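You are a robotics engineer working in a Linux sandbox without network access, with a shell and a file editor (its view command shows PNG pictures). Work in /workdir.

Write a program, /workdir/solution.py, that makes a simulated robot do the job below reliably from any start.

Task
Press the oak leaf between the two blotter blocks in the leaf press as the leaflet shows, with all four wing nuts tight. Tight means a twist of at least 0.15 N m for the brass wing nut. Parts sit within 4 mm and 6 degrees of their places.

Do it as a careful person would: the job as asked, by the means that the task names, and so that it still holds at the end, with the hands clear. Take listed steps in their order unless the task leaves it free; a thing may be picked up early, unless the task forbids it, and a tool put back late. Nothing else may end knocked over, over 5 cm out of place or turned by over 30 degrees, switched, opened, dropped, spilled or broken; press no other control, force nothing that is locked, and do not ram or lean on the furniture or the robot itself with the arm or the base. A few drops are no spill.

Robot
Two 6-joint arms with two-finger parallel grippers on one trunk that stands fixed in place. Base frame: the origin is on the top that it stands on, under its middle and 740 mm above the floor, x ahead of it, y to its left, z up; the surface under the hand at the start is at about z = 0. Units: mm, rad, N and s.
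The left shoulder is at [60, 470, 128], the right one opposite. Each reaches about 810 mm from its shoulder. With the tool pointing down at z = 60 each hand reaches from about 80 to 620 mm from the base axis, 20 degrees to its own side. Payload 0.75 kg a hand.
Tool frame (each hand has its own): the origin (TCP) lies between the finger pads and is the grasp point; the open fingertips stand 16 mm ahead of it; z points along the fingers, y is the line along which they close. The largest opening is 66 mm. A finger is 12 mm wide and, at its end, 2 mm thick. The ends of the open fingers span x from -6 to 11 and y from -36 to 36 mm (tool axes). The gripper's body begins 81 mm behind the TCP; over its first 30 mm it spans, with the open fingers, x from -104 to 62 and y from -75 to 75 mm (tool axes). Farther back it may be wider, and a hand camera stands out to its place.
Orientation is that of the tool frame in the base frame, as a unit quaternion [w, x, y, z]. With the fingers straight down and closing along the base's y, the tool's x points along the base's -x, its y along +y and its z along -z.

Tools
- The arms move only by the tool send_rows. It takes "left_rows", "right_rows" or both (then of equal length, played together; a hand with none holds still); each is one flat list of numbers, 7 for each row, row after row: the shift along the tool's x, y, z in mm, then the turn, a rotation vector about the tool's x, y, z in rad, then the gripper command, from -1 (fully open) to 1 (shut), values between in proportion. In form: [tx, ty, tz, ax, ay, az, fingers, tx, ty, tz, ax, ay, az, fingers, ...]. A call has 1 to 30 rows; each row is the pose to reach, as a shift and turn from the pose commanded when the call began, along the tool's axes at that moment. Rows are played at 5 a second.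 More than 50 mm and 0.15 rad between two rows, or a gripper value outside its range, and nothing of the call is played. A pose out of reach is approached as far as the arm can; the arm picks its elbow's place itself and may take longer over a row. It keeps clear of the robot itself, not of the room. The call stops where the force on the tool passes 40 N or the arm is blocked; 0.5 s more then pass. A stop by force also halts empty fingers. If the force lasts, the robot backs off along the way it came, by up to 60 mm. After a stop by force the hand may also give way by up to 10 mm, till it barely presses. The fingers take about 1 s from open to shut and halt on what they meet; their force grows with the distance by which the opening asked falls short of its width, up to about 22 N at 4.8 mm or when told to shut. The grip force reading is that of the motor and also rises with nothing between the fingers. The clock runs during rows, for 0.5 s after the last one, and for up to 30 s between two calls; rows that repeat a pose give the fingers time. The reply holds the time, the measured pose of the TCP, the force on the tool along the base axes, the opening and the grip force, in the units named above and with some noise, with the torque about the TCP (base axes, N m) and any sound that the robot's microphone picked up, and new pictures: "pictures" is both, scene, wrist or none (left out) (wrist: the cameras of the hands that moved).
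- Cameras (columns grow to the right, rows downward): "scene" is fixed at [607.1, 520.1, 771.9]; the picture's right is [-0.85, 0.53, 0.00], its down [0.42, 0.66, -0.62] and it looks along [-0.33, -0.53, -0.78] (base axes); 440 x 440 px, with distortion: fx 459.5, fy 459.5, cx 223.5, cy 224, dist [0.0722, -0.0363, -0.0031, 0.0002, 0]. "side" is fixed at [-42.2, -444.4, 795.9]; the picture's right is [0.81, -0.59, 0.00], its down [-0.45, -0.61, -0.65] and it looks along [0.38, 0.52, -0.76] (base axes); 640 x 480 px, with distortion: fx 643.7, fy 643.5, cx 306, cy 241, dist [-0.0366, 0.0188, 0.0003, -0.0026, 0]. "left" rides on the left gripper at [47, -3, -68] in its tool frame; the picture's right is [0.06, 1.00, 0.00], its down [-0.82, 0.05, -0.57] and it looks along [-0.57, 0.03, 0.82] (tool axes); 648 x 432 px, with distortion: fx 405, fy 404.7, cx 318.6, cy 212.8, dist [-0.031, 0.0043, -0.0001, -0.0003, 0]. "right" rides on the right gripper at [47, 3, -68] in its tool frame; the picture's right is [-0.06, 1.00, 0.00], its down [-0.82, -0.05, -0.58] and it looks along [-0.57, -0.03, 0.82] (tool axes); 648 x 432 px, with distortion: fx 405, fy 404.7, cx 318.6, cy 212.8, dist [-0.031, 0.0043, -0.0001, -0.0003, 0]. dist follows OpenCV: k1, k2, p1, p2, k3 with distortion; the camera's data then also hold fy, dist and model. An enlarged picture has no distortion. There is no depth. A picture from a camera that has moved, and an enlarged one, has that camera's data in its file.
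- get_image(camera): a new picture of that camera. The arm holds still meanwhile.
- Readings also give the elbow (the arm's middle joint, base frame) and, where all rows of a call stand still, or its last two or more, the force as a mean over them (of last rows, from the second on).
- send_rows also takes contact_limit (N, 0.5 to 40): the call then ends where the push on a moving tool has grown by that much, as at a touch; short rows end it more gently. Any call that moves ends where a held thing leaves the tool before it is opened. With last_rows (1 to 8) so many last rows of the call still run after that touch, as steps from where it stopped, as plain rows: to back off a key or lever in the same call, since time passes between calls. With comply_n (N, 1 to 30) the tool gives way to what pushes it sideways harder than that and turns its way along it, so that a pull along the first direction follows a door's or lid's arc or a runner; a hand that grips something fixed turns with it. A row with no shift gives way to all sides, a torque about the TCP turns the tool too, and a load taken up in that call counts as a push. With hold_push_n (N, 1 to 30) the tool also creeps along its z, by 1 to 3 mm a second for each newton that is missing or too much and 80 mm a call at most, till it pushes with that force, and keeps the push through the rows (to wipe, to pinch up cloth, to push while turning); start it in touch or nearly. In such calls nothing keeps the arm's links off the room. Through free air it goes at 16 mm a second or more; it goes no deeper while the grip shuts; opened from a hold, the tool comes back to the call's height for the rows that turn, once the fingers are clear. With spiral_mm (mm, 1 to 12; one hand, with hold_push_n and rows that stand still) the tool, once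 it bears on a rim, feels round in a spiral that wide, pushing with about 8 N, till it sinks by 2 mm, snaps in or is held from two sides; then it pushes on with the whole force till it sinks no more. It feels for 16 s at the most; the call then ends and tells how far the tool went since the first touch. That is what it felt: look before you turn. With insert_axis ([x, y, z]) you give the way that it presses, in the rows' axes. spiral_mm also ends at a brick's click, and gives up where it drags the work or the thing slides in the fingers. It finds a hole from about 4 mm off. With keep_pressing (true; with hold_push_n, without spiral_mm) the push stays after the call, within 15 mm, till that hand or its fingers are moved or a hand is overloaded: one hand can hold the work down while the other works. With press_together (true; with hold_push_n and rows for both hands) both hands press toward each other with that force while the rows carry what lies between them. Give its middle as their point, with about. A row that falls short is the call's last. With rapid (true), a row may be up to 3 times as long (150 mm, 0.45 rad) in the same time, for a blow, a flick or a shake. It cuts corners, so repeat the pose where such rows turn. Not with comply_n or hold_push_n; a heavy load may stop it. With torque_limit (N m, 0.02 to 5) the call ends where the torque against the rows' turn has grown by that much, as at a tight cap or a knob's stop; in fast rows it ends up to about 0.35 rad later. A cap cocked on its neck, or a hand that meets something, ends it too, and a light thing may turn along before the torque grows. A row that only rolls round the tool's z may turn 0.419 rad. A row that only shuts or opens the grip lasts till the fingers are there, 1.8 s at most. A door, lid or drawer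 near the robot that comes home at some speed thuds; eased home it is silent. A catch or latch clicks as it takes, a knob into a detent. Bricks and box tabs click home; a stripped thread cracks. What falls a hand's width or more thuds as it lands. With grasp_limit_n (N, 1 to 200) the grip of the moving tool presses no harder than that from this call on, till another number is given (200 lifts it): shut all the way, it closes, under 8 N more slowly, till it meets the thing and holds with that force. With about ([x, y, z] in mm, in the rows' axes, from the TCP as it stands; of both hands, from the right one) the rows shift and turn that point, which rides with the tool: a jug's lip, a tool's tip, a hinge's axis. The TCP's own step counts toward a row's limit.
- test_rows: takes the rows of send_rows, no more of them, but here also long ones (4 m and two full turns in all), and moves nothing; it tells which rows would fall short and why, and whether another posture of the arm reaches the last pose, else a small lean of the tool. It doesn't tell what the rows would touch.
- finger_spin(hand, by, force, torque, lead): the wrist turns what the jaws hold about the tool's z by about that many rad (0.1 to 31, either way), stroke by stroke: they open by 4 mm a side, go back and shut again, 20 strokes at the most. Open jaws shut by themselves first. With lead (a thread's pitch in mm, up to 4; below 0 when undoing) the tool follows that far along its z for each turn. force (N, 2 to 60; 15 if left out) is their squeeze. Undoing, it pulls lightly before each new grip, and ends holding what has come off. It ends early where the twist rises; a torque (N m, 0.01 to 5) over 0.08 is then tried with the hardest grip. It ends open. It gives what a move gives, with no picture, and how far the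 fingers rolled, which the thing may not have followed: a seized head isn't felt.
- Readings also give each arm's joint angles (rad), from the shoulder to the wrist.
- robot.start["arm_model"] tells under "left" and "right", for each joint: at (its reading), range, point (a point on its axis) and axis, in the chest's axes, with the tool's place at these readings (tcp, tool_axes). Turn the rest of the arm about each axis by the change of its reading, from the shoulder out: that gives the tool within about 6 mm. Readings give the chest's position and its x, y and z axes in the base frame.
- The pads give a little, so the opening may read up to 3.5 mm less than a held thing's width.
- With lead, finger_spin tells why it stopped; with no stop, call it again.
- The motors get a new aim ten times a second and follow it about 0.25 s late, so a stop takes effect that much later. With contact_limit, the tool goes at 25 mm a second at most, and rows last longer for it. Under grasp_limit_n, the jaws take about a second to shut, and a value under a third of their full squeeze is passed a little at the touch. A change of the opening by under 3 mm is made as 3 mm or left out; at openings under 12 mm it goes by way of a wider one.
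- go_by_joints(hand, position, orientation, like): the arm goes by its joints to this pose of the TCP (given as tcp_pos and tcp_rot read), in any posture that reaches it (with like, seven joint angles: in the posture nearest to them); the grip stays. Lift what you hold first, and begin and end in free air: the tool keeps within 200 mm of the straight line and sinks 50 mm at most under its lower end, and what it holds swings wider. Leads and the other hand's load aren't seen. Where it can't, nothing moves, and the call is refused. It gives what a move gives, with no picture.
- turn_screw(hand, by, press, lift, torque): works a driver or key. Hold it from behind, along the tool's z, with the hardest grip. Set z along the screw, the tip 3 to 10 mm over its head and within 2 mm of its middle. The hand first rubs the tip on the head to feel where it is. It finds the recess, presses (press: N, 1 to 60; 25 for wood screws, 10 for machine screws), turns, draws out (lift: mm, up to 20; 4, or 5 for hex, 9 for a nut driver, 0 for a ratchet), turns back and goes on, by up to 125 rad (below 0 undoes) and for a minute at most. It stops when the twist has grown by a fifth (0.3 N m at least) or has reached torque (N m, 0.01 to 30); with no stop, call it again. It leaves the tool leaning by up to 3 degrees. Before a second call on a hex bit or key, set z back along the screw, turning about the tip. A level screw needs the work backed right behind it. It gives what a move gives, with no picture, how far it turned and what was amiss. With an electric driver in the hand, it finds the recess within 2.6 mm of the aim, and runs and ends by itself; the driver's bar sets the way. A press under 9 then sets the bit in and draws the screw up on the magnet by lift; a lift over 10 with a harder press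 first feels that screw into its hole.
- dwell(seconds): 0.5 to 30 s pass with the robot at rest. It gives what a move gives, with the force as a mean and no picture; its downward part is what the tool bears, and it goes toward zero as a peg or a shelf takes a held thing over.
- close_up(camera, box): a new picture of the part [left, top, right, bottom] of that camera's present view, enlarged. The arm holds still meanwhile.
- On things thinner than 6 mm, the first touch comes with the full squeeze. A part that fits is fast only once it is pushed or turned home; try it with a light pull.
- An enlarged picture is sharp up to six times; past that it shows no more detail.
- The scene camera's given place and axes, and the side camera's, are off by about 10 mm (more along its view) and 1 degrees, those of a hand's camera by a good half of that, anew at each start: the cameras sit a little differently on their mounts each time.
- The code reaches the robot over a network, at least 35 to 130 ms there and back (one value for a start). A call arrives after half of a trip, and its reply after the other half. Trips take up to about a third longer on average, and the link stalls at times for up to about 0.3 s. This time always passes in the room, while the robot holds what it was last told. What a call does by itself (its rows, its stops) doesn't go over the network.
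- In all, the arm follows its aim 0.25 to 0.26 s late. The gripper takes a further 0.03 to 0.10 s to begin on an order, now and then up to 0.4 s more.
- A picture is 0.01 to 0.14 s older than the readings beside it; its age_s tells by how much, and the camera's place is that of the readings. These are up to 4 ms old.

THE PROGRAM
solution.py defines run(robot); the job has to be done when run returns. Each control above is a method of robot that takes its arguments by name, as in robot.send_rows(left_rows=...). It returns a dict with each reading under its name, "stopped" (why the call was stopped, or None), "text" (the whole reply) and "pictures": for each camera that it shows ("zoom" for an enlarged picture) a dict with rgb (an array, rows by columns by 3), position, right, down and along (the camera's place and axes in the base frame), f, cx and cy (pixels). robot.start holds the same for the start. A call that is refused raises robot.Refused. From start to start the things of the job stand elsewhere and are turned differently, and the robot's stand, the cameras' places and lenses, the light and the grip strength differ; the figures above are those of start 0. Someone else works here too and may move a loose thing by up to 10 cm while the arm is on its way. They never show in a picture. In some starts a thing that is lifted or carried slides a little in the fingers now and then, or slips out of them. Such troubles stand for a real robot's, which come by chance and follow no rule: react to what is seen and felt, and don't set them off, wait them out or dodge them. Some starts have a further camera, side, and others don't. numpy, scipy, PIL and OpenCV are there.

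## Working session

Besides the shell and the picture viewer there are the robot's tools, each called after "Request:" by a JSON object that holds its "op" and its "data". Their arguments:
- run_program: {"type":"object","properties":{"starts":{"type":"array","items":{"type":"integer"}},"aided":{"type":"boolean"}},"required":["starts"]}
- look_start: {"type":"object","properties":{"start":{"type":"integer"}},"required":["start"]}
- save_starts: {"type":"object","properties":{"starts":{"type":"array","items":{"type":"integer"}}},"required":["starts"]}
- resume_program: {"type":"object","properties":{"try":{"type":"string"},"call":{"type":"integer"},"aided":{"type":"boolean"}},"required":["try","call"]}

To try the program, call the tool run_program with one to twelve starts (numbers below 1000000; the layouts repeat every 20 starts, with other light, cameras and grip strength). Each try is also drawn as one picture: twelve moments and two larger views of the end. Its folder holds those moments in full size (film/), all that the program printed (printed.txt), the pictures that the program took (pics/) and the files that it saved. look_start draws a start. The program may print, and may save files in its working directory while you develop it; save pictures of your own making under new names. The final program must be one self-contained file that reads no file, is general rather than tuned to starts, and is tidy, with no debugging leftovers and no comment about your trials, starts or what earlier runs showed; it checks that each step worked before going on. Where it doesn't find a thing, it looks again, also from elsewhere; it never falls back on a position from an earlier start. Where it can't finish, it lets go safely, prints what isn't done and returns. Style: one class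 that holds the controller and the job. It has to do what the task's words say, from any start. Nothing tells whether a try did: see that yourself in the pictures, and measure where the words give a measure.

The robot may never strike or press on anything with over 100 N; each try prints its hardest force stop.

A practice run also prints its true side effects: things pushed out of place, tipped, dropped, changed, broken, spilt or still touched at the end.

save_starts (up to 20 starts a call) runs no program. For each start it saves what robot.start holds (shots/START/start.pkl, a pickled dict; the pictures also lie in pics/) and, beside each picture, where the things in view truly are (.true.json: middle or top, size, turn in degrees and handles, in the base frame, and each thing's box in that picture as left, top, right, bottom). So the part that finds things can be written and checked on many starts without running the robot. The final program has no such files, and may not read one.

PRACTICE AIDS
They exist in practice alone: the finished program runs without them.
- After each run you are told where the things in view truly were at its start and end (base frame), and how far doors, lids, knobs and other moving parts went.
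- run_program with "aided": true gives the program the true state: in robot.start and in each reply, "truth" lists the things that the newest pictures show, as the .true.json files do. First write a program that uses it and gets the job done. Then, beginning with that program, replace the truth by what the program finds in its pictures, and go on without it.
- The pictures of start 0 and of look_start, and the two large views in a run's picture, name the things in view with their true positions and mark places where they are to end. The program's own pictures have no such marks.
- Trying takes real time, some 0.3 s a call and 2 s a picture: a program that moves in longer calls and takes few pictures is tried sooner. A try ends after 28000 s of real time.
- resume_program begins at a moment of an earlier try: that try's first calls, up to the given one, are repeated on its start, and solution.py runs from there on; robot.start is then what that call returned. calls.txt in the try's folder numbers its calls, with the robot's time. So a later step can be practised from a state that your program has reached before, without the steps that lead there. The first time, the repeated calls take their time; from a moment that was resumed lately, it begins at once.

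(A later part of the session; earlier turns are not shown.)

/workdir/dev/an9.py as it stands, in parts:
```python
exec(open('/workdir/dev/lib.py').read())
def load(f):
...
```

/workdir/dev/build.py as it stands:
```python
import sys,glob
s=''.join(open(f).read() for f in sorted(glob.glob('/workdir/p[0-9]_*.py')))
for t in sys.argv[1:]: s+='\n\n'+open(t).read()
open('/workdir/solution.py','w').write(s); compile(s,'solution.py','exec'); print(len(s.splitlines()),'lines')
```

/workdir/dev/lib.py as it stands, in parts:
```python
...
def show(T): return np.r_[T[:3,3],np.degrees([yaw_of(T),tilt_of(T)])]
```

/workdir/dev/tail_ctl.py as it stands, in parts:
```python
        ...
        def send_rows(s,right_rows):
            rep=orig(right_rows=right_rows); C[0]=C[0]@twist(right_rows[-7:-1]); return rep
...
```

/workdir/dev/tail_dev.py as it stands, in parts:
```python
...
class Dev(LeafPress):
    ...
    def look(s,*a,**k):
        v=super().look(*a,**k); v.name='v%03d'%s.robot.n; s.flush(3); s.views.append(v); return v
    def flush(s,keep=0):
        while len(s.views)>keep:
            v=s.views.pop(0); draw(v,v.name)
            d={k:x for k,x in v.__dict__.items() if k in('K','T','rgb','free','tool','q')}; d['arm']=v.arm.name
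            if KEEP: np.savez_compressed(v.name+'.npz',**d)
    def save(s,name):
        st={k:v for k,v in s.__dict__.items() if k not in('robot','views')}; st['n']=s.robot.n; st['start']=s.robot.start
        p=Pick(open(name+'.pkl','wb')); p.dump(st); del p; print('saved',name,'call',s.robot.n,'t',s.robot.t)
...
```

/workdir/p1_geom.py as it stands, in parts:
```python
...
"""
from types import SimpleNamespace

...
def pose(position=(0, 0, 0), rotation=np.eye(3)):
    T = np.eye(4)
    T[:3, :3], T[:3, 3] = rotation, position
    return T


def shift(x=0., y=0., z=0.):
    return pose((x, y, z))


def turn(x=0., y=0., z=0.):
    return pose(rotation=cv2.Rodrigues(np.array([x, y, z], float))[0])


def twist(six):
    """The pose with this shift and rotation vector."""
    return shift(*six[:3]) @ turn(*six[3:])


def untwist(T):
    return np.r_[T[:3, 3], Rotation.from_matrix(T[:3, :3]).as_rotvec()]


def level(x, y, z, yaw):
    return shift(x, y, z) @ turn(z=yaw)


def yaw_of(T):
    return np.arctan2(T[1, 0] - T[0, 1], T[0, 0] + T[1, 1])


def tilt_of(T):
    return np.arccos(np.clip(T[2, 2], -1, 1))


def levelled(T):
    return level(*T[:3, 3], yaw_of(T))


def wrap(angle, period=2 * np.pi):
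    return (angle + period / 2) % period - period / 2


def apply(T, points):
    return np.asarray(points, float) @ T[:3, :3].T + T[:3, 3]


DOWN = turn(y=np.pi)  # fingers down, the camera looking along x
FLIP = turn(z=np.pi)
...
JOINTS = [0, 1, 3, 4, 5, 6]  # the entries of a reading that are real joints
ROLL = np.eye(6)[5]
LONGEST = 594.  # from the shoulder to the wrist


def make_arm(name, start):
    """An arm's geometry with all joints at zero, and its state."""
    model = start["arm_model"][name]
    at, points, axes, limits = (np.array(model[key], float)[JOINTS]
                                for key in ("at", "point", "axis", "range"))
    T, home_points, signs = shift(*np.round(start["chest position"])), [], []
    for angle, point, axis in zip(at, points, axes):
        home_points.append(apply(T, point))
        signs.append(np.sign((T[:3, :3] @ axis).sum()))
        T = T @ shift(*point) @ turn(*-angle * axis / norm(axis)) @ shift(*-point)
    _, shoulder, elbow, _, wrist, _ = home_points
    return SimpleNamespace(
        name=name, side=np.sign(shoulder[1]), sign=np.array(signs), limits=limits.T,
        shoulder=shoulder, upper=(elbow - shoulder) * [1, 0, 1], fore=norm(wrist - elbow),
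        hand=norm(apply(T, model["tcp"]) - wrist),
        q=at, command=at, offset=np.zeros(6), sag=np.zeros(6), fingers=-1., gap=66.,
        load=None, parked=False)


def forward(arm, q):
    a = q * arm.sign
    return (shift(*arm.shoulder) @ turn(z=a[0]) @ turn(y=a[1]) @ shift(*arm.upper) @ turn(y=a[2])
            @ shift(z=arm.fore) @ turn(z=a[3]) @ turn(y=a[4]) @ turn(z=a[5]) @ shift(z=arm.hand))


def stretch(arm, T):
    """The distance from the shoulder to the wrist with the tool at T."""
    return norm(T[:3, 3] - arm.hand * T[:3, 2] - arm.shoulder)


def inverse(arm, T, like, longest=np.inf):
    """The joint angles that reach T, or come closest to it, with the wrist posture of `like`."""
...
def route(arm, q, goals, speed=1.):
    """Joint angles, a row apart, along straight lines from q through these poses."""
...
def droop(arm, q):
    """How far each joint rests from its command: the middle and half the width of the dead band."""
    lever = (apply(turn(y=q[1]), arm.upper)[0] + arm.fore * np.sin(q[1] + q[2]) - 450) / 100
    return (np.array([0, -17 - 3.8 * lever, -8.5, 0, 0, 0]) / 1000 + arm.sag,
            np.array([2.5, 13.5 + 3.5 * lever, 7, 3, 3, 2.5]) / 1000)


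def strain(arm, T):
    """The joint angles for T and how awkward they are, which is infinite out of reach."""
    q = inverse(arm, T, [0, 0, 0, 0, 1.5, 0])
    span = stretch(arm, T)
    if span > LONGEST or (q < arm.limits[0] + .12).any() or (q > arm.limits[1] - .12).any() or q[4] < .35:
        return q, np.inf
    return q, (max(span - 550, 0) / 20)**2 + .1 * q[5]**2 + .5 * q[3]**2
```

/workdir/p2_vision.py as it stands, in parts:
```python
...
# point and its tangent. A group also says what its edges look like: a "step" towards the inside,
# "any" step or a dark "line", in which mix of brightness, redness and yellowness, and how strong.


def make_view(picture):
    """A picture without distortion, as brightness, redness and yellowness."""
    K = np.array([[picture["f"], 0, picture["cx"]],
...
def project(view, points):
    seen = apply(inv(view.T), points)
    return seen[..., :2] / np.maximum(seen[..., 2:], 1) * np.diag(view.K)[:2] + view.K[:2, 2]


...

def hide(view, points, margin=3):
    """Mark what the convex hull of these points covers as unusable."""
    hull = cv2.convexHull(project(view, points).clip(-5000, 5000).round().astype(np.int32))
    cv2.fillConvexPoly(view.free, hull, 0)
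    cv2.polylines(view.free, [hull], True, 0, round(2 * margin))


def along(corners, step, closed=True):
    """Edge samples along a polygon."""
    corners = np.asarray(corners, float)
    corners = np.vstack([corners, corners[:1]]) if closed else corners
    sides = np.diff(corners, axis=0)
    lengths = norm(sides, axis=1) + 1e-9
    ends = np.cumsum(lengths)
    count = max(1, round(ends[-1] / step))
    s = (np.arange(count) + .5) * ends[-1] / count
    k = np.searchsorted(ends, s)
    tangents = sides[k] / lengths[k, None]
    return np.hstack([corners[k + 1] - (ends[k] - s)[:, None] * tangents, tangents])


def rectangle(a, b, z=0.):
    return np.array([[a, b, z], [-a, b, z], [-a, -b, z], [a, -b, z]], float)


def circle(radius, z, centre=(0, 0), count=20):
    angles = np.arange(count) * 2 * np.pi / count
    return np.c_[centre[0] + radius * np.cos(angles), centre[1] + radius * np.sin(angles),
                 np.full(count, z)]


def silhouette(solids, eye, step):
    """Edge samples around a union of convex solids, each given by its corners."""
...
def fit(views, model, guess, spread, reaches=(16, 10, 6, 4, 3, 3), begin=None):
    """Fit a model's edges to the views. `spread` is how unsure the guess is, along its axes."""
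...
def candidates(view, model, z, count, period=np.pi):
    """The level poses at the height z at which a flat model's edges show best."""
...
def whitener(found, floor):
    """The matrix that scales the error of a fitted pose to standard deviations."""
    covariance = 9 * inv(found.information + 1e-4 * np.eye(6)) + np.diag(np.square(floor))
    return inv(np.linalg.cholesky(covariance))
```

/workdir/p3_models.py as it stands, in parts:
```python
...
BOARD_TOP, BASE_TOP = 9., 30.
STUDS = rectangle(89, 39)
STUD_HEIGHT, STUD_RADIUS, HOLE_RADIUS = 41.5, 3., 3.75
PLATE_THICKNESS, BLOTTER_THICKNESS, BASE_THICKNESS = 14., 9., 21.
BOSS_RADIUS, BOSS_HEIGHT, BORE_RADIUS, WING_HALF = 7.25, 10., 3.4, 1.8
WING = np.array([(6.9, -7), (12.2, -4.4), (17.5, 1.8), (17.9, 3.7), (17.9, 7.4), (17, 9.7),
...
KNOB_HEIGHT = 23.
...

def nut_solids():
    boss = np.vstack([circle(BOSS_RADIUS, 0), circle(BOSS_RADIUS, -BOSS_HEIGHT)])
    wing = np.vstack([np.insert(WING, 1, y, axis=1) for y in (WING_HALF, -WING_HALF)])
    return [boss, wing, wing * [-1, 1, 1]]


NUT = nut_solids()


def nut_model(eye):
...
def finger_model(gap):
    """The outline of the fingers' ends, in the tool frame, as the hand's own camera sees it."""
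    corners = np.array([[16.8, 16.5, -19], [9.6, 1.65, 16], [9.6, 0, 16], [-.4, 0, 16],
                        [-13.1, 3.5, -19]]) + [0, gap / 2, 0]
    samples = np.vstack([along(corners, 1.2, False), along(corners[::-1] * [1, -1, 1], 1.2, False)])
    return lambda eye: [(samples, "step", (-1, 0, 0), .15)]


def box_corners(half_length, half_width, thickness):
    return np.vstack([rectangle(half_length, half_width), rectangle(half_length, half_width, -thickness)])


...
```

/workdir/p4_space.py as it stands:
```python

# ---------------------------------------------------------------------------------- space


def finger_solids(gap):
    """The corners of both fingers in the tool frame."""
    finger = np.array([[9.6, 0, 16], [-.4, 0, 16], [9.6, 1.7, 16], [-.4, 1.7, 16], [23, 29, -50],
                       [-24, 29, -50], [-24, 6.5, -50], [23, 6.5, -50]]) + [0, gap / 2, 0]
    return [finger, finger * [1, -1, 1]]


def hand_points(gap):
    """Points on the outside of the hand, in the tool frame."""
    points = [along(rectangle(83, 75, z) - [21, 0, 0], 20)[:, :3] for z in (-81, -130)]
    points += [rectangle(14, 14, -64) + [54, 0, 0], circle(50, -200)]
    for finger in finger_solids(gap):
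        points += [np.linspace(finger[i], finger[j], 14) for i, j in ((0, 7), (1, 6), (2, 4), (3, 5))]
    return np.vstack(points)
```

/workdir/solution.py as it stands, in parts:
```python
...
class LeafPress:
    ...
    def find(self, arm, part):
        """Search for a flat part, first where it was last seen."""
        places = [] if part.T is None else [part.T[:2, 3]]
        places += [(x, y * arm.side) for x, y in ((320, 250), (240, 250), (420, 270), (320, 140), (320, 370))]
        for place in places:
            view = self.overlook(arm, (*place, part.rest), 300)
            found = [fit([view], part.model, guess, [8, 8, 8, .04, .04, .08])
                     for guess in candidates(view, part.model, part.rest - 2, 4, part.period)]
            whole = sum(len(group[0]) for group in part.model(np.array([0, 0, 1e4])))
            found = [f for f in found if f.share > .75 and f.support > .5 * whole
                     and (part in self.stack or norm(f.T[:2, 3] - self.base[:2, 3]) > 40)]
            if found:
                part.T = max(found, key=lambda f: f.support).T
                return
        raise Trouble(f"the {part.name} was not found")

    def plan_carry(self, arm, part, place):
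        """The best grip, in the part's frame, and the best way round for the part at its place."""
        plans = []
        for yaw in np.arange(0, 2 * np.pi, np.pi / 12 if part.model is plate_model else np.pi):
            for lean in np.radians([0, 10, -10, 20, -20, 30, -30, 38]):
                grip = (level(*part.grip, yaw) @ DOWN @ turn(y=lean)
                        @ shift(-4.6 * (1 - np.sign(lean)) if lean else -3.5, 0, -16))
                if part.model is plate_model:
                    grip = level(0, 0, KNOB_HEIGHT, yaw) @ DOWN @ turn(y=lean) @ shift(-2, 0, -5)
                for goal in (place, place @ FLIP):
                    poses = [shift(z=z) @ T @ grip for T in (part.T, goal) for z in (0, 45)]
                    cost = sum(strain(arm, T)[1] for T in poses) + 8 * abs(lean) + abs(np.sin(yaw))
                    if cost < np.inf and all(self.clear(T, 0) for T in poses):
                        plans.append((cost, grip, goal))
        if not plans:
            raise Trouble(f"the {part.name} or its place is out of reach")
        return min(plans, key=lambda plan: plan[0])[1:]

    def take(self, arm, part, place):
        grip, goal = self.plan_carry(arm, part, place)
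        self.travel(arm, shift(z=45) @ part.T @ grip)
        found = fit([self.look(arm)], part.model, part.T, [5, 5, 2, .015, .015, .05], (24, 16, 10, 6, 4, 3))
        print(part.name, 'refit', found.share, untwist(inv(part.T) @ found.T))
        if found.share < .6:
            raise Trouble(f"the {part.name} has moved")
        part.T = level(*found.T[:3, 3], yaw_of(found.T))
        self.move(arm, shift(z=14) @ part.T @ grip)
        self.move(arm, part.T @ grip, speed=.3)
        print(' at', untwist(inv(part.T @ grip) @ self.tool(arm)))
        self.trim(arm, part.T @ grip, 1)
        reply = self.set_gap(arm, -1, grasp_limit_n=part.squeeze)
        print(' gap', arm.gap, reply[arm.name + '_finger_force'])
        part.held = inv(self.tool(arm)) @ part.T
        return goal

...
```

View /workdir/dev/m1.png

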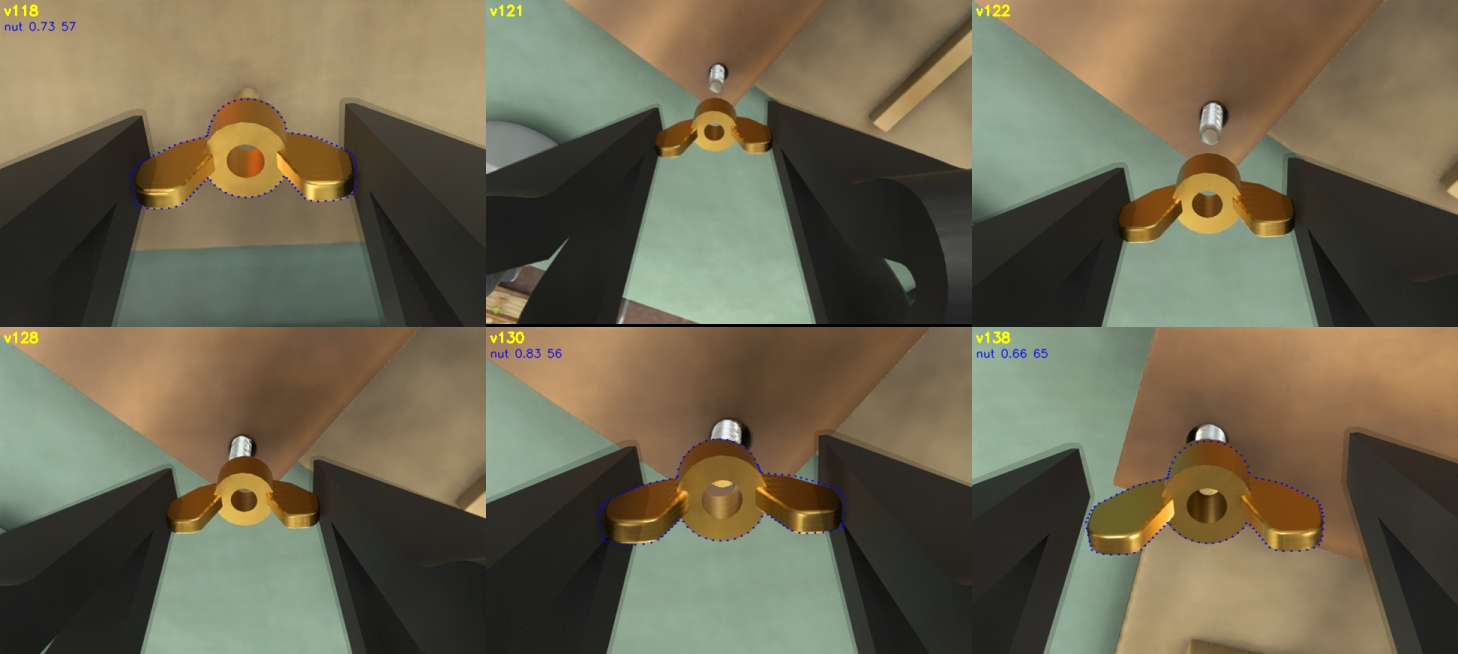

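```bash
cd /workdir && cp p5_control.py dev/p5_old.py && cp p6_job.py dev/p6_old.py && python3 - <<'EOF'
s=open('p3_models.py').read()
s=s.replace("BOSS_RADIUS, BOSS_HEIGHT, BORE_RADIUS, WING_HALF = 7.25, 10., 3.4, 1.8","BOSS_RADIUS, BOSS_HEIGHT, BORE_RADIUS, WING_HALF = 7.5, 10., 3.4, 1.8\nWING_TIP = 5.5  # the height of the flats at the wings' ends")
i=s.index('def box_corners')
s=s[:i]+'''def box_points(half_length, half_width, thickness):
    rim = along(rectangle(half_length, half_width), 20)[:, :3]
    rim = np.vstack([rim, rectangle(half_length, half_width)])
    return np.vstack([rim, rim - [0, 0, thickness]])


def make_part(name, model, points, gaps, squeeze, **more):
    """`points` span its body, and the fingers close on it to a width between the two `gaps`."""
    return SimpleNamespace(name=name, model=model, points=points, thickness=-points[:, 2].min(),
                           gaps=gaps, squeeze=squeeze, T=None, **more)


def make_blotter(name):
    return make_part(name, blotter_model, box_points(74, 28, BLOTTER_THICKNESS), (52, 59), 10,
                     rest=30, period=np.pi, handle=(0, 0, -2), depth=4.5)


def make_leaf():
    return make_part("leaf", leaf_model, box_points(62, 26, 2), (44, 55), 5,
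                     rest=23, period=2 * np.pi, handle=(13.9, 0, -1), depth=5.5)


def make_plate():
    return make_part("top plate", plate_model, box_points(105, 55, PLATE_THICKNESS), (27, 34), 200,
                     rest=33, period=np.pi, handle=(0, 0, KNOB_HEIGHT), depth=10)


def make_nut(T):
    nut = make_part("wing nut", nut_model, np.vstack(NUT), (33.5, 37.5), 15)
    nut.T = T
    return nut


def grasp(point, yaw, lean, depth, aside=3.):
    """The tool's pose with a point `depth` behind the fingers' ends and `aside` towards the camera."""
    return level(*point, yaw) @ DOWN @ turn(y=lean) @ shift(-aside, 0, depth - 16)
'''
s=s.replace('''def nut_solids():''','''def stud_model(eye):
    """A stud above the top plate, in the frame of its tip."""
    stud = np.vstack([circle(STUD_RADIUS, -.4), circle(STUD_RADIUS, -7)])
    return [(silhouette([stud], eye, .8), "step", (.2, -1, -1), .08)]


def nut_solids():''')
open('p3_models.py','w').write(s)
EOF
cat > p5_control.py <<'EOF'


class Trouble(Exception):
    """A step did not work."""


class LeafPress:
    """The controller of both arms and the job."""

    def __init__(self, robot):
        self.robot = robot
        self.arms = self.left, self.right = [make_arm(name, robot.start) for name in ("left", "right")]
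        for arm in self.arms:
            arm.mount = arm.camera = (inv(forward(arm, arm.q))
                                      @ make_view(robot.start["pictures"][arm.name]).T)
        self.base = None  # the pose of the press base
        self.stack = []  # the flat parts that are in the press
        self.loose = []  # the nuts that were seen lying about
        self.mounted = {}  # for each stud with a nut, the nut's pose in the base's frame
        self.wall = 465.  # the leaflet's foot is beyond this x

    # ------------------------------------------------------------------------- controller

    def tool(self, arm):
        """The true pose of the tool."""
        return forward(arm, arm.q + arm.offset)

    def read(self, reply, arm):
        w, *xyz = reply[arm.name + "_tcp_rot"]
        T = pose(reply[arm.name + "_tcp_pos"], Rotation.from_quat([*xyz, w]).as_matrix())
        arm.q = inverse(arm, T, np.array(reply[arm.name + "_joint angles"])[JOINTS])
        arm.gap = reply[arm.name + "_finger_gap"]
        return reply

    def anchor(self, arm):
        """Command a known pose that keeps the arm where it is, for later rows to count from."""
        arm.command = arm.q + droop(arm, arm.q)[0]
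        T = forward(arm, arm.command)
        *xyz, w = Rotation.from_matrix(T[:3, :3]).as_quat().tolist()
        self.read(self.robot.go_by_joints(hand=arm.name, position=T[:3, 3].tolist(), orientation=[w, *xyz],
                                          like=np.insert(arm.command, 2, 0).tolist()), arm)

    def play(self, arm, rows, **options):
        """Send rows of a shift, a turn and the fingers' opening, and tell why they stopped."""
        rows = np.array(rows, float)
        rows[:, 6] = np.clip((33 - rows[:, 6]) / 33.8, -1, 1)
        reply = self.robot.send_rows(**{arm.name + "_rows": rows.ravel().tolist()}, **options)
        return self.read(reply, arm)["stopped"]

    def send(self, arm, commands, **options):
        """Send joint commands as rows, with more rows in between where a step is too long."""
        chain = [arm.command]
        for command in commands:
            step = untwist(inv(forward(arm, chain[-1])) @ forward(arm, command))
            count = int(max(norm(step[:3]) / 46, norm(step[3:]) / .14)) + 1
            chain += list(np.linspace(chain[-1], command, count + 1)[1:])
        for first in range(1, len(chain), 30):
            origin, part = inv(forward(arm, arm.command)), chain[first:first + 30]
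            stopped = self.play(arm, [[*untwist(origin @ forward(arm, command)), arm.opening]
                                      for command in part], **options)
            if stopped:
                raise Trouble(f"the {arm.name} arm was stopped: {stopped}")
            arm.command = part[-1]

    def move(self, arm, *goals, speed=1.):
        """Go along straight lines through these true poses, making up for the joints' friction."""
        held, slack = arm.q + arm.offset, arm.command - arm.q - droop(arm, arm.q)[0]
        commands = []
        for q in route(arm, held, goals, speed):
            middle, band = droop(arm, q)
            moving = abs(q - held) > 1.5e-3
            slack = np.where(moving, np.sign(q - held) * band, np.clip(slack, -band, band))
            held = np.where(moving, q, held)
            commands.append(q - arm.offset + middle + slack)
        arm.parked = False
        self.send(arm, commands)

    def lift(self, arm, height, speed=.5):
        self.move(arm, shift(z=height) @ self.tool(arm), speed=speed)

    def trim(self, arm, goal, tolerance):
        """Take out the last millimetres sideways with the wrist, whose joints stick least."""
        command = arm.q + droop(arm, arm.q)[0]
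        for attempt in range(5):
            error = untwist(inv(self.tool(arm)) @ goal)[[0, 1, 5]]
            if attempt and norm(error * [1, 1, 60]) < tolerance:
                break
            here = inv(forward(arm, arm.q))
            J = np.transpose([untwist(here @ forward(arm, arm.q + d)) for d in np.eye(6)[3:] * 1e-4])
            command = command + np.r_[0, 0, 0, np.linalg.solve(J[[0, 1, 5]] / 1e-4, error)]
            self.send(arm, [command])
            self.send(arm, [command] * 2)

    def approach(self, arm, goal, tolerance=.5):
        """Come down to a pose slowly and exactly."""
        if self.tool(arm)[2, 3] > goal[2, 3] + 22:
            self.move(arm, shift(z=14) @ goal)
        self.move(arm, goal, speed=.3)
        self.trim(arm, goal, tolerance)

    def set_gap(self, arm, opening, **options):
        arm.opening = opening
        self.send(arm, [arm.command] * 2, **options)

    # ------------------------------------------------------------------------- free space

    def top(self):
        """The pose of the uppermost face in the press."""
        return self.base @ shift(z=sum(part.thickness for part in self.stack))

    def closed(self):
        return any(part.model is plate_model for part in self.stack)

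    def tip(self, stud):
        return apply(self.base, STUDS[stud] + [0, 0, STUD_HEIGHT])

    def posts(self):
        """The top and the radius of everything that sticks up."""
        nuts = [nut.T for nut in self.loose] + [self.base @ T for T in self.mounted.values()]
        posts = [(self.tip(stud), STUD_RADIUS) for stud in range(4)]
        posts += [(T[:3, 3] + [0, 0, 11], 18) for T in nuts]
        return posts + [(apply(self.top(), [0, 0, KNOB_HEIGHT + 10]), 16)] * self.closed()

    def clear(self, T, gap, margin=0., floor=BOARD_TOP, load=np.zeros((0, 3))):
        """Whether a hand at T and its load keep off the floor, the press, the leaflet and the pole."""
        points = np.vstack([hand_points(gap), load])
        margin = margin + .05 * np.maximum(16 - points[:, 2], 0)
        points = apply(T, points)
        x, y, z = points.T
        hits = [z - margin < floor, x - .7 * z > self.wall, np.hypot(x, y) < 70]
        if self.base is not None:
            local = apply(inv(self.top()), points)
            hits.append((np.c_[abs(local[:, :2]) - [105, 55], local[:, 2]].max(1) < margin))
            hits += [np.maximum(np.hypot(x - top[0], y - top[1]) - radius, z - top[2]) < margin + 2
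                     for top, radius in self.posts()]
        return not np.any(hits)

    def travel(self, arm, goal):
        """Go to a pose, as low over the things on the way as is safe."""
        for other in self.arms:
            if other is not arm and not other.parked:
                self.park(other)
        self.cross(arm, goal)

    def cross(self, arm, goal):
        here = self.tool(arm)
        load = apply(arm.load.held, arm.load.points) if arm.load else np.zeros((0, 3))
        for height in range(60, 200, 12):
            up, over = (shift(z=max(height - T[2, 3], 0)) @ T for T in (here, goal))
            if all(self.clear(forward(arm, q), arm.gap, 11, 36, load)
                   for q in route(arm, inverse(arm, up, arm.q), [over], 1.5)):
                break
        self.move(arm, *[T for T, end in ((up, here), (over, goal)) if T[2, 3] > end[2, 3] + 2], goal)

    def park(self, arm):
        self.cross(arm, level(270, 340 * arm.side, 200, 0) @ DOWN)
        arm.parked = True

    # ---------------------------------------------------------------------------- looking

    def aim(self, view):
        """Put a view where the calibration says that its camera was."""
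        view.tool = forward(view.arm, view.q + view.arm.offset)
        view.T = view.tool @ view.arm.camera
        return view

    def look(self, arm):
        """A view of the hand's camera, with the fingers masked."""
        view = make_view(self.robot.get_image(camera=arm.name)["pictures"][arm.name])
        arm.q = inverse(arm, view.T @ inv(arm.mount), arm.q)
        view.arm, view.q = arm, arm.q
        self.aim(view)
        for finger in finger_solids(arm.gap):
            hide(view, apply(view.tool, finger), 3.5)
        return view

    def viewpoints(self, arm, point, distance):
        """The tool poses in reach from which the camera has this point in the middle of its view."""
        poses = []
        for yaw in np.arange(0, 2 * np.pi, np.pi / 12):
            for pitch in np.radians([-20, -10, 0, 10, 20, 35]):
                T = level(*point, yaw) @ DOWN @ turn(y=pitch)
                T = T @ shift(*-apply(arm.camera, [0, 0, distance]))
                if stretch(arm, T) < 580 and strain(arm, T)[1] < np.inf and self.clear(T, 66, floor=110):
                    poses.append(T)
        return poses

    def overlook(self, arm, point, distance):
        """Look at a point as steeply from above as the arm can."""
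        def cost(T):
            q, awkward = strain(arm, T)
            return 6 * (T @ arm.camera)[2, 2] + .5 * awkward + .15 * norm(q - arm.q)

        poses = self.viewpoints(arm, point, distance)
        if poses:
            self.travel(arm, min(poses, key=cost))
        if arm.gap < 60:
            self.set_gap(arm, OPEN)
        return self.look(arm)

    # ------------------------------------------------------------------------ calibration

    def fit_fingers(self, arm):
        """Measure where the camera sits by how it sees its own fingers."""
        view = self.look(arm)
        view.free[:] = 1
        found = max((fit([view], finger_model(arm.gap), view.tool, [5, 5, 6, .008, .008, .008],
                         (30, 20, 12, 6, 4, 3), view.tool @ shift(x, y))
                     for x in (-4, 4) for y in (-4, 4)), key=lambda found: found.share)
        if found.share < .4:
            raise Trouble(f"the {arm.name} camera does not see its fingers")
        arm.fingers_seen = inv(view.T) @ found.T, whitener(found, [.1, .1, .2, .002, .002, .002])
        arm.camera = inv(arm.fingers_seen[0])

    def sight_base(self, view):
        """The base's pose in a view taken before the calibration is complete."""
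        guesses = candidates(view, base_model, BASE_TOP, 3)
        found = max((fit([view], base_model, guess, [15, 15, 15, .08, .08, .1], WIDE)
                     for guess in guesses), key=lambda found: found.support, default=None)
        if found is None or found.share < .7 or found.support < 110:
            return []
        if self.base is None:
            self.base = level(*found.T[:2, 3], BASE_TOP, yaw_of(found.T))
        elif abs(wrap(yaw_of(found.T) - yaw_of(self.base))) > np.pi / 2:
            found = fit([view], base_model, found.T @ FLIP, [15, 15, 15, .08, .08, .1], (3,))
        return [(view, inv(view.T) @ found.T, whitener(found, [.3, .3, .4, .002, .002, .0015]))]

    def calibrate(self, sightings):
        """Fit the joints' offsets, the cameras' mounts and the base's pose to views of the base."""
        spread = np.r_[np.tile([.03, .008, .008, .05, .05, .05, 7, 7, 7, .01, .01, .01], 2), 50, 50, 1, 1]
        guess = self.base

        def residuals(x):
            for arm, values in zip(self.arms, x[:24].reshape(2, 12)):
                arm.offset, arm.camera = values[:6], arm.mount @ twist(values[6:])
            self.base = guess @ level(*x[24:])
            return np.concatenate(
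                [x / spread]
                + [arm.fingers_seen[1] @ untwist(arm.camera @ arm.fingers_seen[0]) for arm in self.arms]
                + [weights @ untwist(inv(self.base) @ self.aim(view).T @ seen)
                   for view, seen, weights in sightings])

        x = least_squares(residuals, np.zeros(len(spread)), x_scale=spread, max_nfev=8).x
        return residuals(least_squares(residuals, x, x_scale=spread, loss="soft_l1", f_scale=2,
                                       max_nfev=8).x)

    def survey(self):
        """Find the base and calibrate both arms on it."""
        self.base, sightings = None, []
        for arm in self.arms:
            self.anchor(arm)
            self.fit_fingers(arm)
        for place in MIDDLE:
            sightings = sightings or self.sight_base(self.overlook(self.left, (*place, BASE_TOP), 330))
        if not sightings:
            raise Trouble("the press base was not found")
        for arm in (self.right, self.left):
            poses = self.viewpoints(arm, self.base[:3, 3], 260)
            if not poses:
                raise Trouble("the press base is out of reach")
            joints = np.array([strain(arm, T)[0] for T in poses]) * [1, 1, 1, 2, 2, 1]
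            chosen = [np.argmin(abs(joints[:, 3]) + abs(joints[:, 5]))]
            while len(chosen) < 5:
                chosen.append(norm(joints[:, None] - joints[chosen], axis=2).min(1).argmax())
            for k in sorted(chosen, key=lambda k: joints[k, 5] * -np.sign(arm.q[5])):
                self.travel(arm, poses[k])
                sightings += self.sight_base(self.look(arm))
            if sum(view.arm is arm for view, _, _ in sightings) < 4:
                raise Trouble(f"the {arm.name} camera saw the press base too seldom")
        misfit = np.sqrt(np.mean(self.calibrate(sightings)**2))
        LOG("misfit", misfit, len(sightings), show(self.base))
        if misfit > 3:
            raise Trouble("the views of the press base do not agree")
EOF
python3 - <<'EOF'
s=open('/workdir/p1_geom.py').read()
s=s.replace("fingers=-1., gap=66.,\n        load=None, parked=False)","opening=OPEN, gap=66.,\n        load=None, parked=False)")
s=s.replace("LONGEST = 594.  # from the shoulder to the wrist\n","LONGEST = 594.  # from the shoulder to the wrist\nOPEN, SHUT = 67., -1.  # openings to ask of the fingers\n")
open('/workdir/p1_geom.py','w').write(s)
s=open('/workdir/p2_vision.py').read()
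s=s.replace('''and how strong.

''','''and how strong.

WIDE = (24, 16, 10, 6, 4, 3, 3)  # how many pixels far edges are sought in each round of a fit

''',1)
open('/workdir/p2_vision.py','w').write(s)
s=open('/workdir/p4_space.py').read()
s=s.replace('''# ---------------------------------------------------------------------------------- space
''','''# ---------------------------------------------------------------------------------- space

MIDDLE = [(290, 30), (250, 110), (300, -70), (390, 50), (200, 0)]  # where to look for the press
SIDE = [(320, 250), (240, 250), (420, 270), (320, 140), (320, 370)]  # and for parts, on the left
''')
s=s.replace('''def hand_points(gap):''','''@lru_cache
def hand_points(gap):''')
open('/workdir/p4_space.py','w').write(s)
s=open('/workdir/p1_geom.py').read()
s=s.replace("from types import","from functools import lru_cache\nfrom types import")
open('/workdir/p1_geom.py','w').write(s)
EOF
grep -n "res\b\|resid" runs/013_start7/printed.txt | head; cat runs/013_start7/printed.txt | head -30
```

```text
base [266.4  -48.15  29.49 173.8    0.  ] 11
[ 0.03 -0.03  0.1  -1.19 -0.63  0.44] [ 0.96  0.39 -8.21  0.03 -0.47 -0.04]
[-0.95 -0.22  0.5   2.34 -1.3  -3.55] [ 3.9  -0.19 -6.64 -0.03 -0.31 -0.12]
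[-0.13  0.27 -0.49  0.55 -0.6  -0.11 -0.55 -0.35 -0.23 -0.26 -1.44 -0.1 ]
l [ 0.52  0.05 -0.41 -0.26  0.3   0.  ]
l [-0.09  0.17 -0.03 -0.14  0.21  0.04]
l [-0.06  0.08  0.37  0.44  0.32  0.09]
l [-0.18 -0.11  0.09 -0.36  0.02  0.03]
l [-0.02 -0.1  -0.04  0.21 -0.23 -0.03]
l [ 0.01 -0.01  0.17 -0.14  0.01 -0.  ]
r [-0.05 -0.06 -0.01  0.45 -0.04  0.04]
r [ 0.06  0.12 -0.   -0.09  0.27  0.05]
r [ 0.36  0.19  0.34  0.52  0.06 -0.1 ]
r [-0.24 -0.08  0.06 -0.06 -0.6  -0.03]
r [-0.26 -0.19  0.24 -0.26  0.05 -0.02]
saved cal call 31 t 90.2
```

```bash
cd /workdir && python3 - <<'EOF'
s=open('p2_vision.py').read()
i=s.index('def hide('); j=s.index('def along(')
s=s[:i]+'''def hide(view, *bodies):
    """The view without what the convex hulls of these sets of points cover."""
    view = copy(view)
    view.free = view.free.copy()
    for points in bodies:
        hull = cv2.convexHull(project(view, points).clip(-5000, 5000).round().astype(np.int32))
        cv2.fillConvexPoly(view.free, hull, 0)
        cv2.polylines(view.free, [hull], True, 0, 7)
    return view


'''+s[j:]
open('p2_vision.py','w').write(s)
s=open('p1_geom.py').read()
s=s.replace("from functools","from copy import copy\nfrom functools")
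open('p1_geom.py','w').write(s)
s=open('p5_control.py').read()
s=s.replace('''        self.aim(view)
        for finger in finger_solids(arm.gap):
            hide(view, apply(view.tool, finger), 3.5)
        return view
''','''        self.aim(view)
        return hide(view, *apply(view.tool, finger_solids(arm.gap)))
''')
s=s.replace('''    def lift(self''','''    def roll(self, arm, angle, step=.4, **options):
        """Turn the hand about its own axis, and tell whether it was stopped."""
        angles = np.linspace(0, angle, int(abs(angle) / step) + 2)[1:]
        stopped = self.play(arm, [[0, 0, 0, 0, 0, a, arm.opening] for a in angles], **options)
        arm.command = arm.command + angle * ROLL
        if stopped:
            self.anchor(arm)
        return stopped

    def lift(self''')
open('p5_control.py','w').write(s)
s=open('p3_models.py').read()
s=s.replace("NUT = nut_solids()\n","NUT = nut_solids()\nNUT_POINTS = np.vstack(NUT)\n").replace('nut_model, np.vstack(NUT), (33.5','nut_model, NUT_POINTS, (33.5')
s=s.replace("(44, 55), 5,","(38, 47), 5,").replace("handle=(13.9, 0, -1)","handle=(-12.6, 0, -1)").replace("depth=10)","depth=8)")
open('p3_models.py','w').write(s)
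EOF
cat > p6_job.py <<'EOF'

    # --------------------------------------------------------------------------- handling

    def floor(self, point):
        """The height of what lies under a point."""
        inside = (abs(apply(inv(self.base), point)[:2]) < [105, 55]).all()
        return self.top()[2, 3] if inside else BOARD_TOP

    def take(self, arm, part, grip):
        """Pick up a part from right above it."""
        self.set_gap(arm, min(part.gaps[1] + 8, OPEN))
        self.approach(arm, part.T @ grip, .7)
        LOG(" at", untwist(inv(part.T @ grip) @ self.tool(arm))[:3])
        self.set_gap(arm, SHUT, grasp_limit_n=part.squeeze)
        if not part.gaps[0] < arm.gap < part.gaps[1]:
            raise Trouble(f"the fingers missed the {part.name} (opening {arm.gap})")
        part.held, arm.load = inv(self.tool(arm)) @ part.T, part
        self.lift(arm, 22)

    def inspect(self, arm):
        """Measure how the load sits in the fingers, and return the view of all else."""
        view, part = self.look(arm), arm.load
        guess = view.tool @ part.held
        found = max((fit([view], part.model, guess, [3, 3, 2, .06, .06, .06], WIDE, shift(*d) @ guess)
                     for d in [(0, 0, 0), (2, 2, 0), (2, -2, 0), (-2, 2, 0), (-2, -2, 0)]),
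                    key=lambda found: found.support)
        LOG(" held", part.name, round(found.share, 2), untwist(inv(guess) @ found.T) * [1, 1, 1, 57, 57, 57], arm.gap)
        if found.share < .5 or not part.gaps[0] < arm.gap < part.gaps[1]:
            raise Trouble(f"the {part.name} has slipped")
        part.held = inv(view.tool) @ found.T
        return hide(view, apply(found.T, part.points))

    def release(self, arm, height):
        """Open the fingers a little and take the hand up."""
        arm.load = None
        self.set_gap(arm, min(arm.gap + 11, OPEN), grasp_limit_n=200)
        self.lift(arm, 12, .3)
        self.lift(arm, height - 12, 1)

    def recover(self):
        """Put what is still held back where it was taken, and take the hands away."""
        for arm in self.arms:
            if not arm.parked:
                self.anchor(arm)
                part = arm.load
                if part and arm.gap > part.gaps[0] - 8:
                    self.lift(arm, 25)
                    self.cross(arm, shift(z=25) @ part.T @ inv(part.held))
                    self.approach(arm, shift(z=2) @ part.T @ inv(part.held), 1)
                self.release(arm, 40)
                self.park(arm)

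    # -------------------------------------------------------------------------- the press

    def fit_press(self, view, base):
        """Fit the press as it is now to a view, beginning with the base at this pose."""
        rise = inv(self.base) @ self.top()
        if self.closed():
            model, covers = plate_model, [apply(base @ T, NUT_POINTS) for T in self.mounted.values()]
        else:
            model, covers = base_model, [apply(base @ rise, box_points(74, 28, rise[2, 3]))] * bool(self.stack)
            rise = np.eye(4)
        found = fit([hide(view, *covers)], model, base @ rise, [5, 5, .5, .004, .004, .04], WIDE)
        found.T = level(*found.T[:2, 3], base[2, 3], yaw_of(found.T))
        return found

    def refit_press(self, view):
        found = self.fit_press(view, self.base)
        LOG(" press", round(found.share, 2), round(found.support), untwist(inv(self.base) @ found.T)[[0, 1, 5]] * [1, 1, 57])
        if found.share < .55 or found.support < 25:
            self.pressed_on = None
            raise Trouble("the press is not where it was")
        self.base = found.T

    def find_press(self, arm):
        """Find the press again, which may have been moved."""
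        model, z = (plate_model, self.top()[2, 3]) if self.closed() else (base_model, BASE_TOP)
        for place in [self.base[:2, 3]] + MIDDLE:
            view = self.overlook(arm, (*place, z), 270)
            fits = [self.fit_press(view, self.base)]
            if fits[0].share < .75:
                for guess in candidates(view, model, z, 4):
                    yaw = yaw_of(self.base) + wrap(yaw_of(guess) - yaw_of(self.base), np.pi)
                    fits.append(self.fit_press(view, level(*guess[:2, 3], self.base[2, 3], yaw)))
            found = max(fits, key=lambda found: found.support)
            LOG(" find press", round(found.share, 2), round(found.support), show(found.T))
            if found.share > .6 and found.support > 80:
                self.base = found.T
                return
        raise Trouble("the press was not found")

    # ------------------------------------------------------------------------- flat parts

    def find(self, arm, part):
        """Search for a flat part, first where it was last seen."""
        places = [(x, y * arm.side, part.rest) for x, y in SIDE]
        if part.T is not None:
            places = [part.T[:3, 3], self.top()[:3, 3]] + places
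        whole = sum(len(group[0]) for group in part.model(np.array([0, 0, 1e4])))
        for place in places:
            view = self.overlook(arm, place, 300)
            fits = [fit([view], part.model, guess, [8, 8, 8, .04, .04, .08])
                    for guess in candidates(view, part.model, place[2] - 2, 4, part.period)]
            fits = [found for found in fits if found.share > .75 and found.support > .5 * whole
                    and found.T[2, 3] > self.floor(found.T[:3, 3]) + part.thickness - 6]
            if fits:
                T = max(fits, key=lambda found: found.support).T
                part.T = levelled(T) if tilt_of(T) < .18 else T
                LOG(part.name, show(T))
                return
        raise Trouble(f"the {part.name} was not found")

    def plan_carry(self, arm, part):
        """The best grip, in the part's frame, and the best way round for it on the stack."""
        plans, room = [], apply(part.T, part.handle)[2] - self.floor(part.T[:3, 3])
        for yaw in np.arange(0, 2 * np.pi, np.pi / 12 if part.model is plate_model else np.pi):
            for lean in np.radians([0, 10, -10, 20, -20, 30, -30, 38]):
                grip = grasp(part.handle, yaw, lean, np.clip(room + 1, 2, part.depth), 4)
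                for place in (shift(z=part.thickness), level(0, 0, part.thickness, np.pi)):
                    poses = [shift(z=z) @ T @ grip for T in (part.T, self.top() @ place) for z in (7, 40)]
                    cost = sum(strain(arm, T)[1] for T in poses) + 8 * abs(lean) + abs(np.sin(yaw))
                    if cost < np.inf and all(self.clear(T, 66, -3, 0) for T in poses):
                        plans.append((cost, grip, place))
        if not plans:
            raise Trouble(f"the {part.name} or its place is out of reach")
        return min(plans, key=lambda plan: plan[0])[1:]

    def fetch(self, arm, part):
        """Pick up a flat part, and tell its place on the stack."""
        self.find(arm, part)
        grip, place = self.plan_carry(arm, part)
        self.travel(arm, shift(z=45) @ part.T @ grip)
        found = fit([self.look(arm)], part.model, part.T, [5, 5, 2, .015, .015, .05], WIDE)
        LOG(" refit", round(found.share, 2), round(found.support), untwist(inv(part.T) @ found.T) * [1, 1, 1, 57, 57, 57])
        if found.share < .6:
            raise Trouble(f"the {part.name} has moved")
        part.T = levelled(found.T) if tilt_of(found.T) < .18 else found.T
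        self.take(arm, part, grip)
        return place

    def check(self, arm, part, place):
        """Look at a part that was put down, and add it to the stack if it sits well."""
        part.T = self.top() @ place
        self.set_gap(arm, OPEN)
        view = self.look(arm)
        found = fit([view], part.model, part.T, [4, 4, .5, .004, .004, .05], WIDE)
        self.refit_press(hide(view, apply(found.T, part.points)))
        error = untwist(inv(self.top() @ place) @ found.T)
        LOG(" check", round(found.share, 2), error[[0, 1, 2, 5]] * [1, 1, 1, 57])
        part.misses += 1
        if found.share < .6 or norm(error[:2]) > min(1.8 + .5 * part.misses, 3.5) or abs(error[5]) > .07:
            raise Trouble(f"the {part.name} does not sit in its place")
        self.stack.append(part)

    def lay(self, part):
        """Lay a blotter or the leaf on the stack."""
        arm = self.left
        place = self.fetch(arm, part)
        self.wall = max(self.wall, min(part.T[0, 3] + 65, 510))
        self.travel(arm, shift(z=self.tip(0)[2] + 16 - self.top()[2, 3]) @ self.top() @ place @ inv(part.held))
        self.refit_press(self.inspect(arm))
        self.move(arm, shift(z=13) @ self.top() @ place @ inv(part.held), speed=.6)
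        self.refit_press(self.inspect(arm))
        lowest = apply(inv(part.held), np.vstack(finger_solids(arm.gap)))[:, 2].min()
        goal = shift(z=2.5 + max(-lowest - part.thickness, 0)) @ self.top() @ place
        self.approach(arm, goal @ inv(part.held))
        LOG(" put", untwist(inv(goal) @ self.tool(arm) @ part.held) * [1, 1, 1, 57, 57, 57])
        self.release(arm, 55)
        self.check(arm, part, place)

    def close(self, plate):
        """Lower the top plate over the studs."""
        arm = self.right
        self.find_press(arm)
        place = self.fetch(arm, plate)
        seat, studs = self.top() @ place, self.tip(0)[2] - self.top()[2, 3]
        self.travel(arm, shift(z=studs + 14) @ seat @ inv(plate.held))
        self.inspect(arm)
        self.approach(arm, shift(z=studs + 4) @ seat @ inv(plate.held), .4)
        LOG(" over", untwist(inv(seat) @ self.tool(arm) @ plate.held) * [1, 1, 1, 57, 57, 57])
        self.lift(arm, -9, .15)
        LOG(" in", untwist(inv(seat) @ self.tool(arm) @ plate.held) * [1, 1, 1, 57, 57, 57])
        self.move(arm, shift(z=-3) @ seat @ inv(plate.held), speed=.15)
        error = untwist(inv(seat) @ self.tool(arm) @ plate.held)
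        LOG(" seat", error * [1, 1, 1, 57, 57, 57])
        if error[2] > 4:
            raise Trouble("the top plate did not go over the studs")
        self.release(arm, 50)
        plate.T = seat
        found = fit([self.overlook(arm, seat[:3, 3], 250)], plate_model, seat, [4, 4, 4, .04, .04, .04], WIDE)
        error = untwist(inv(seat) @ found.T)
        LOG(" plate", round(found.share, 2), error * [1, 1, 1, 57, 57, 57])
        if found.share < .55 or abs(error[2]) > 4 or tilt_of(found.T) > .06:
            raise Trouble("the top plate does not lie flat on the blotter")
        self.stack.append(plate)
        self.base = level(*found.T[:2, 3], self.base[2, 3], yaw_of(found.T @ inv(place)))
EOF
sed -i 's/gaps=gaps, squeeze=squeeze, T=None, \*\*more)/gaps=gaps, squeeze=squeeze, T=None, misses=0, **more)/' p3_models.py
python3 - <<'EOF'
s=open('/workdir/dev/tail_dev.py').read()
s=s.replace("v=super().look(*a,**k); v.name=","v=super().look(*a,**k); v.fits=[]; v.name=")
s+='''
def LOG(*a): print(*a,flush=True)
'''
open('/workdir/dev/tail_dev.py','w').write(s)
s=open('/workdir/dev/lib.py').read()
s+='''
def LOG(*a): print(*a,flush=True)
'''
open('/workdir/dev/lib.py','w').write(s)
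EOF
cat > dev/tail_a.py <<'EOF'
def run(robot):
    J=Dev(robot)
    try:
        J.survey(); J.save('cal')
        for part in (make_blotter('blotter 1'),make_leaf(),make_blotter('blotter 2'),make_plate()):
            for k in range(3):
                try:
                    (J.close if part.model is plate_model else J.lay)(part); break
                except Trouble as e:
                    print('TROUBLE',e,J.robot.n); J.recover()
        J.save('closed')
    finally: J.flush()
EOF
python3 dev/build.py dev/tail_dev.py dev/tail_a.py
```

```text
1123 lines
```

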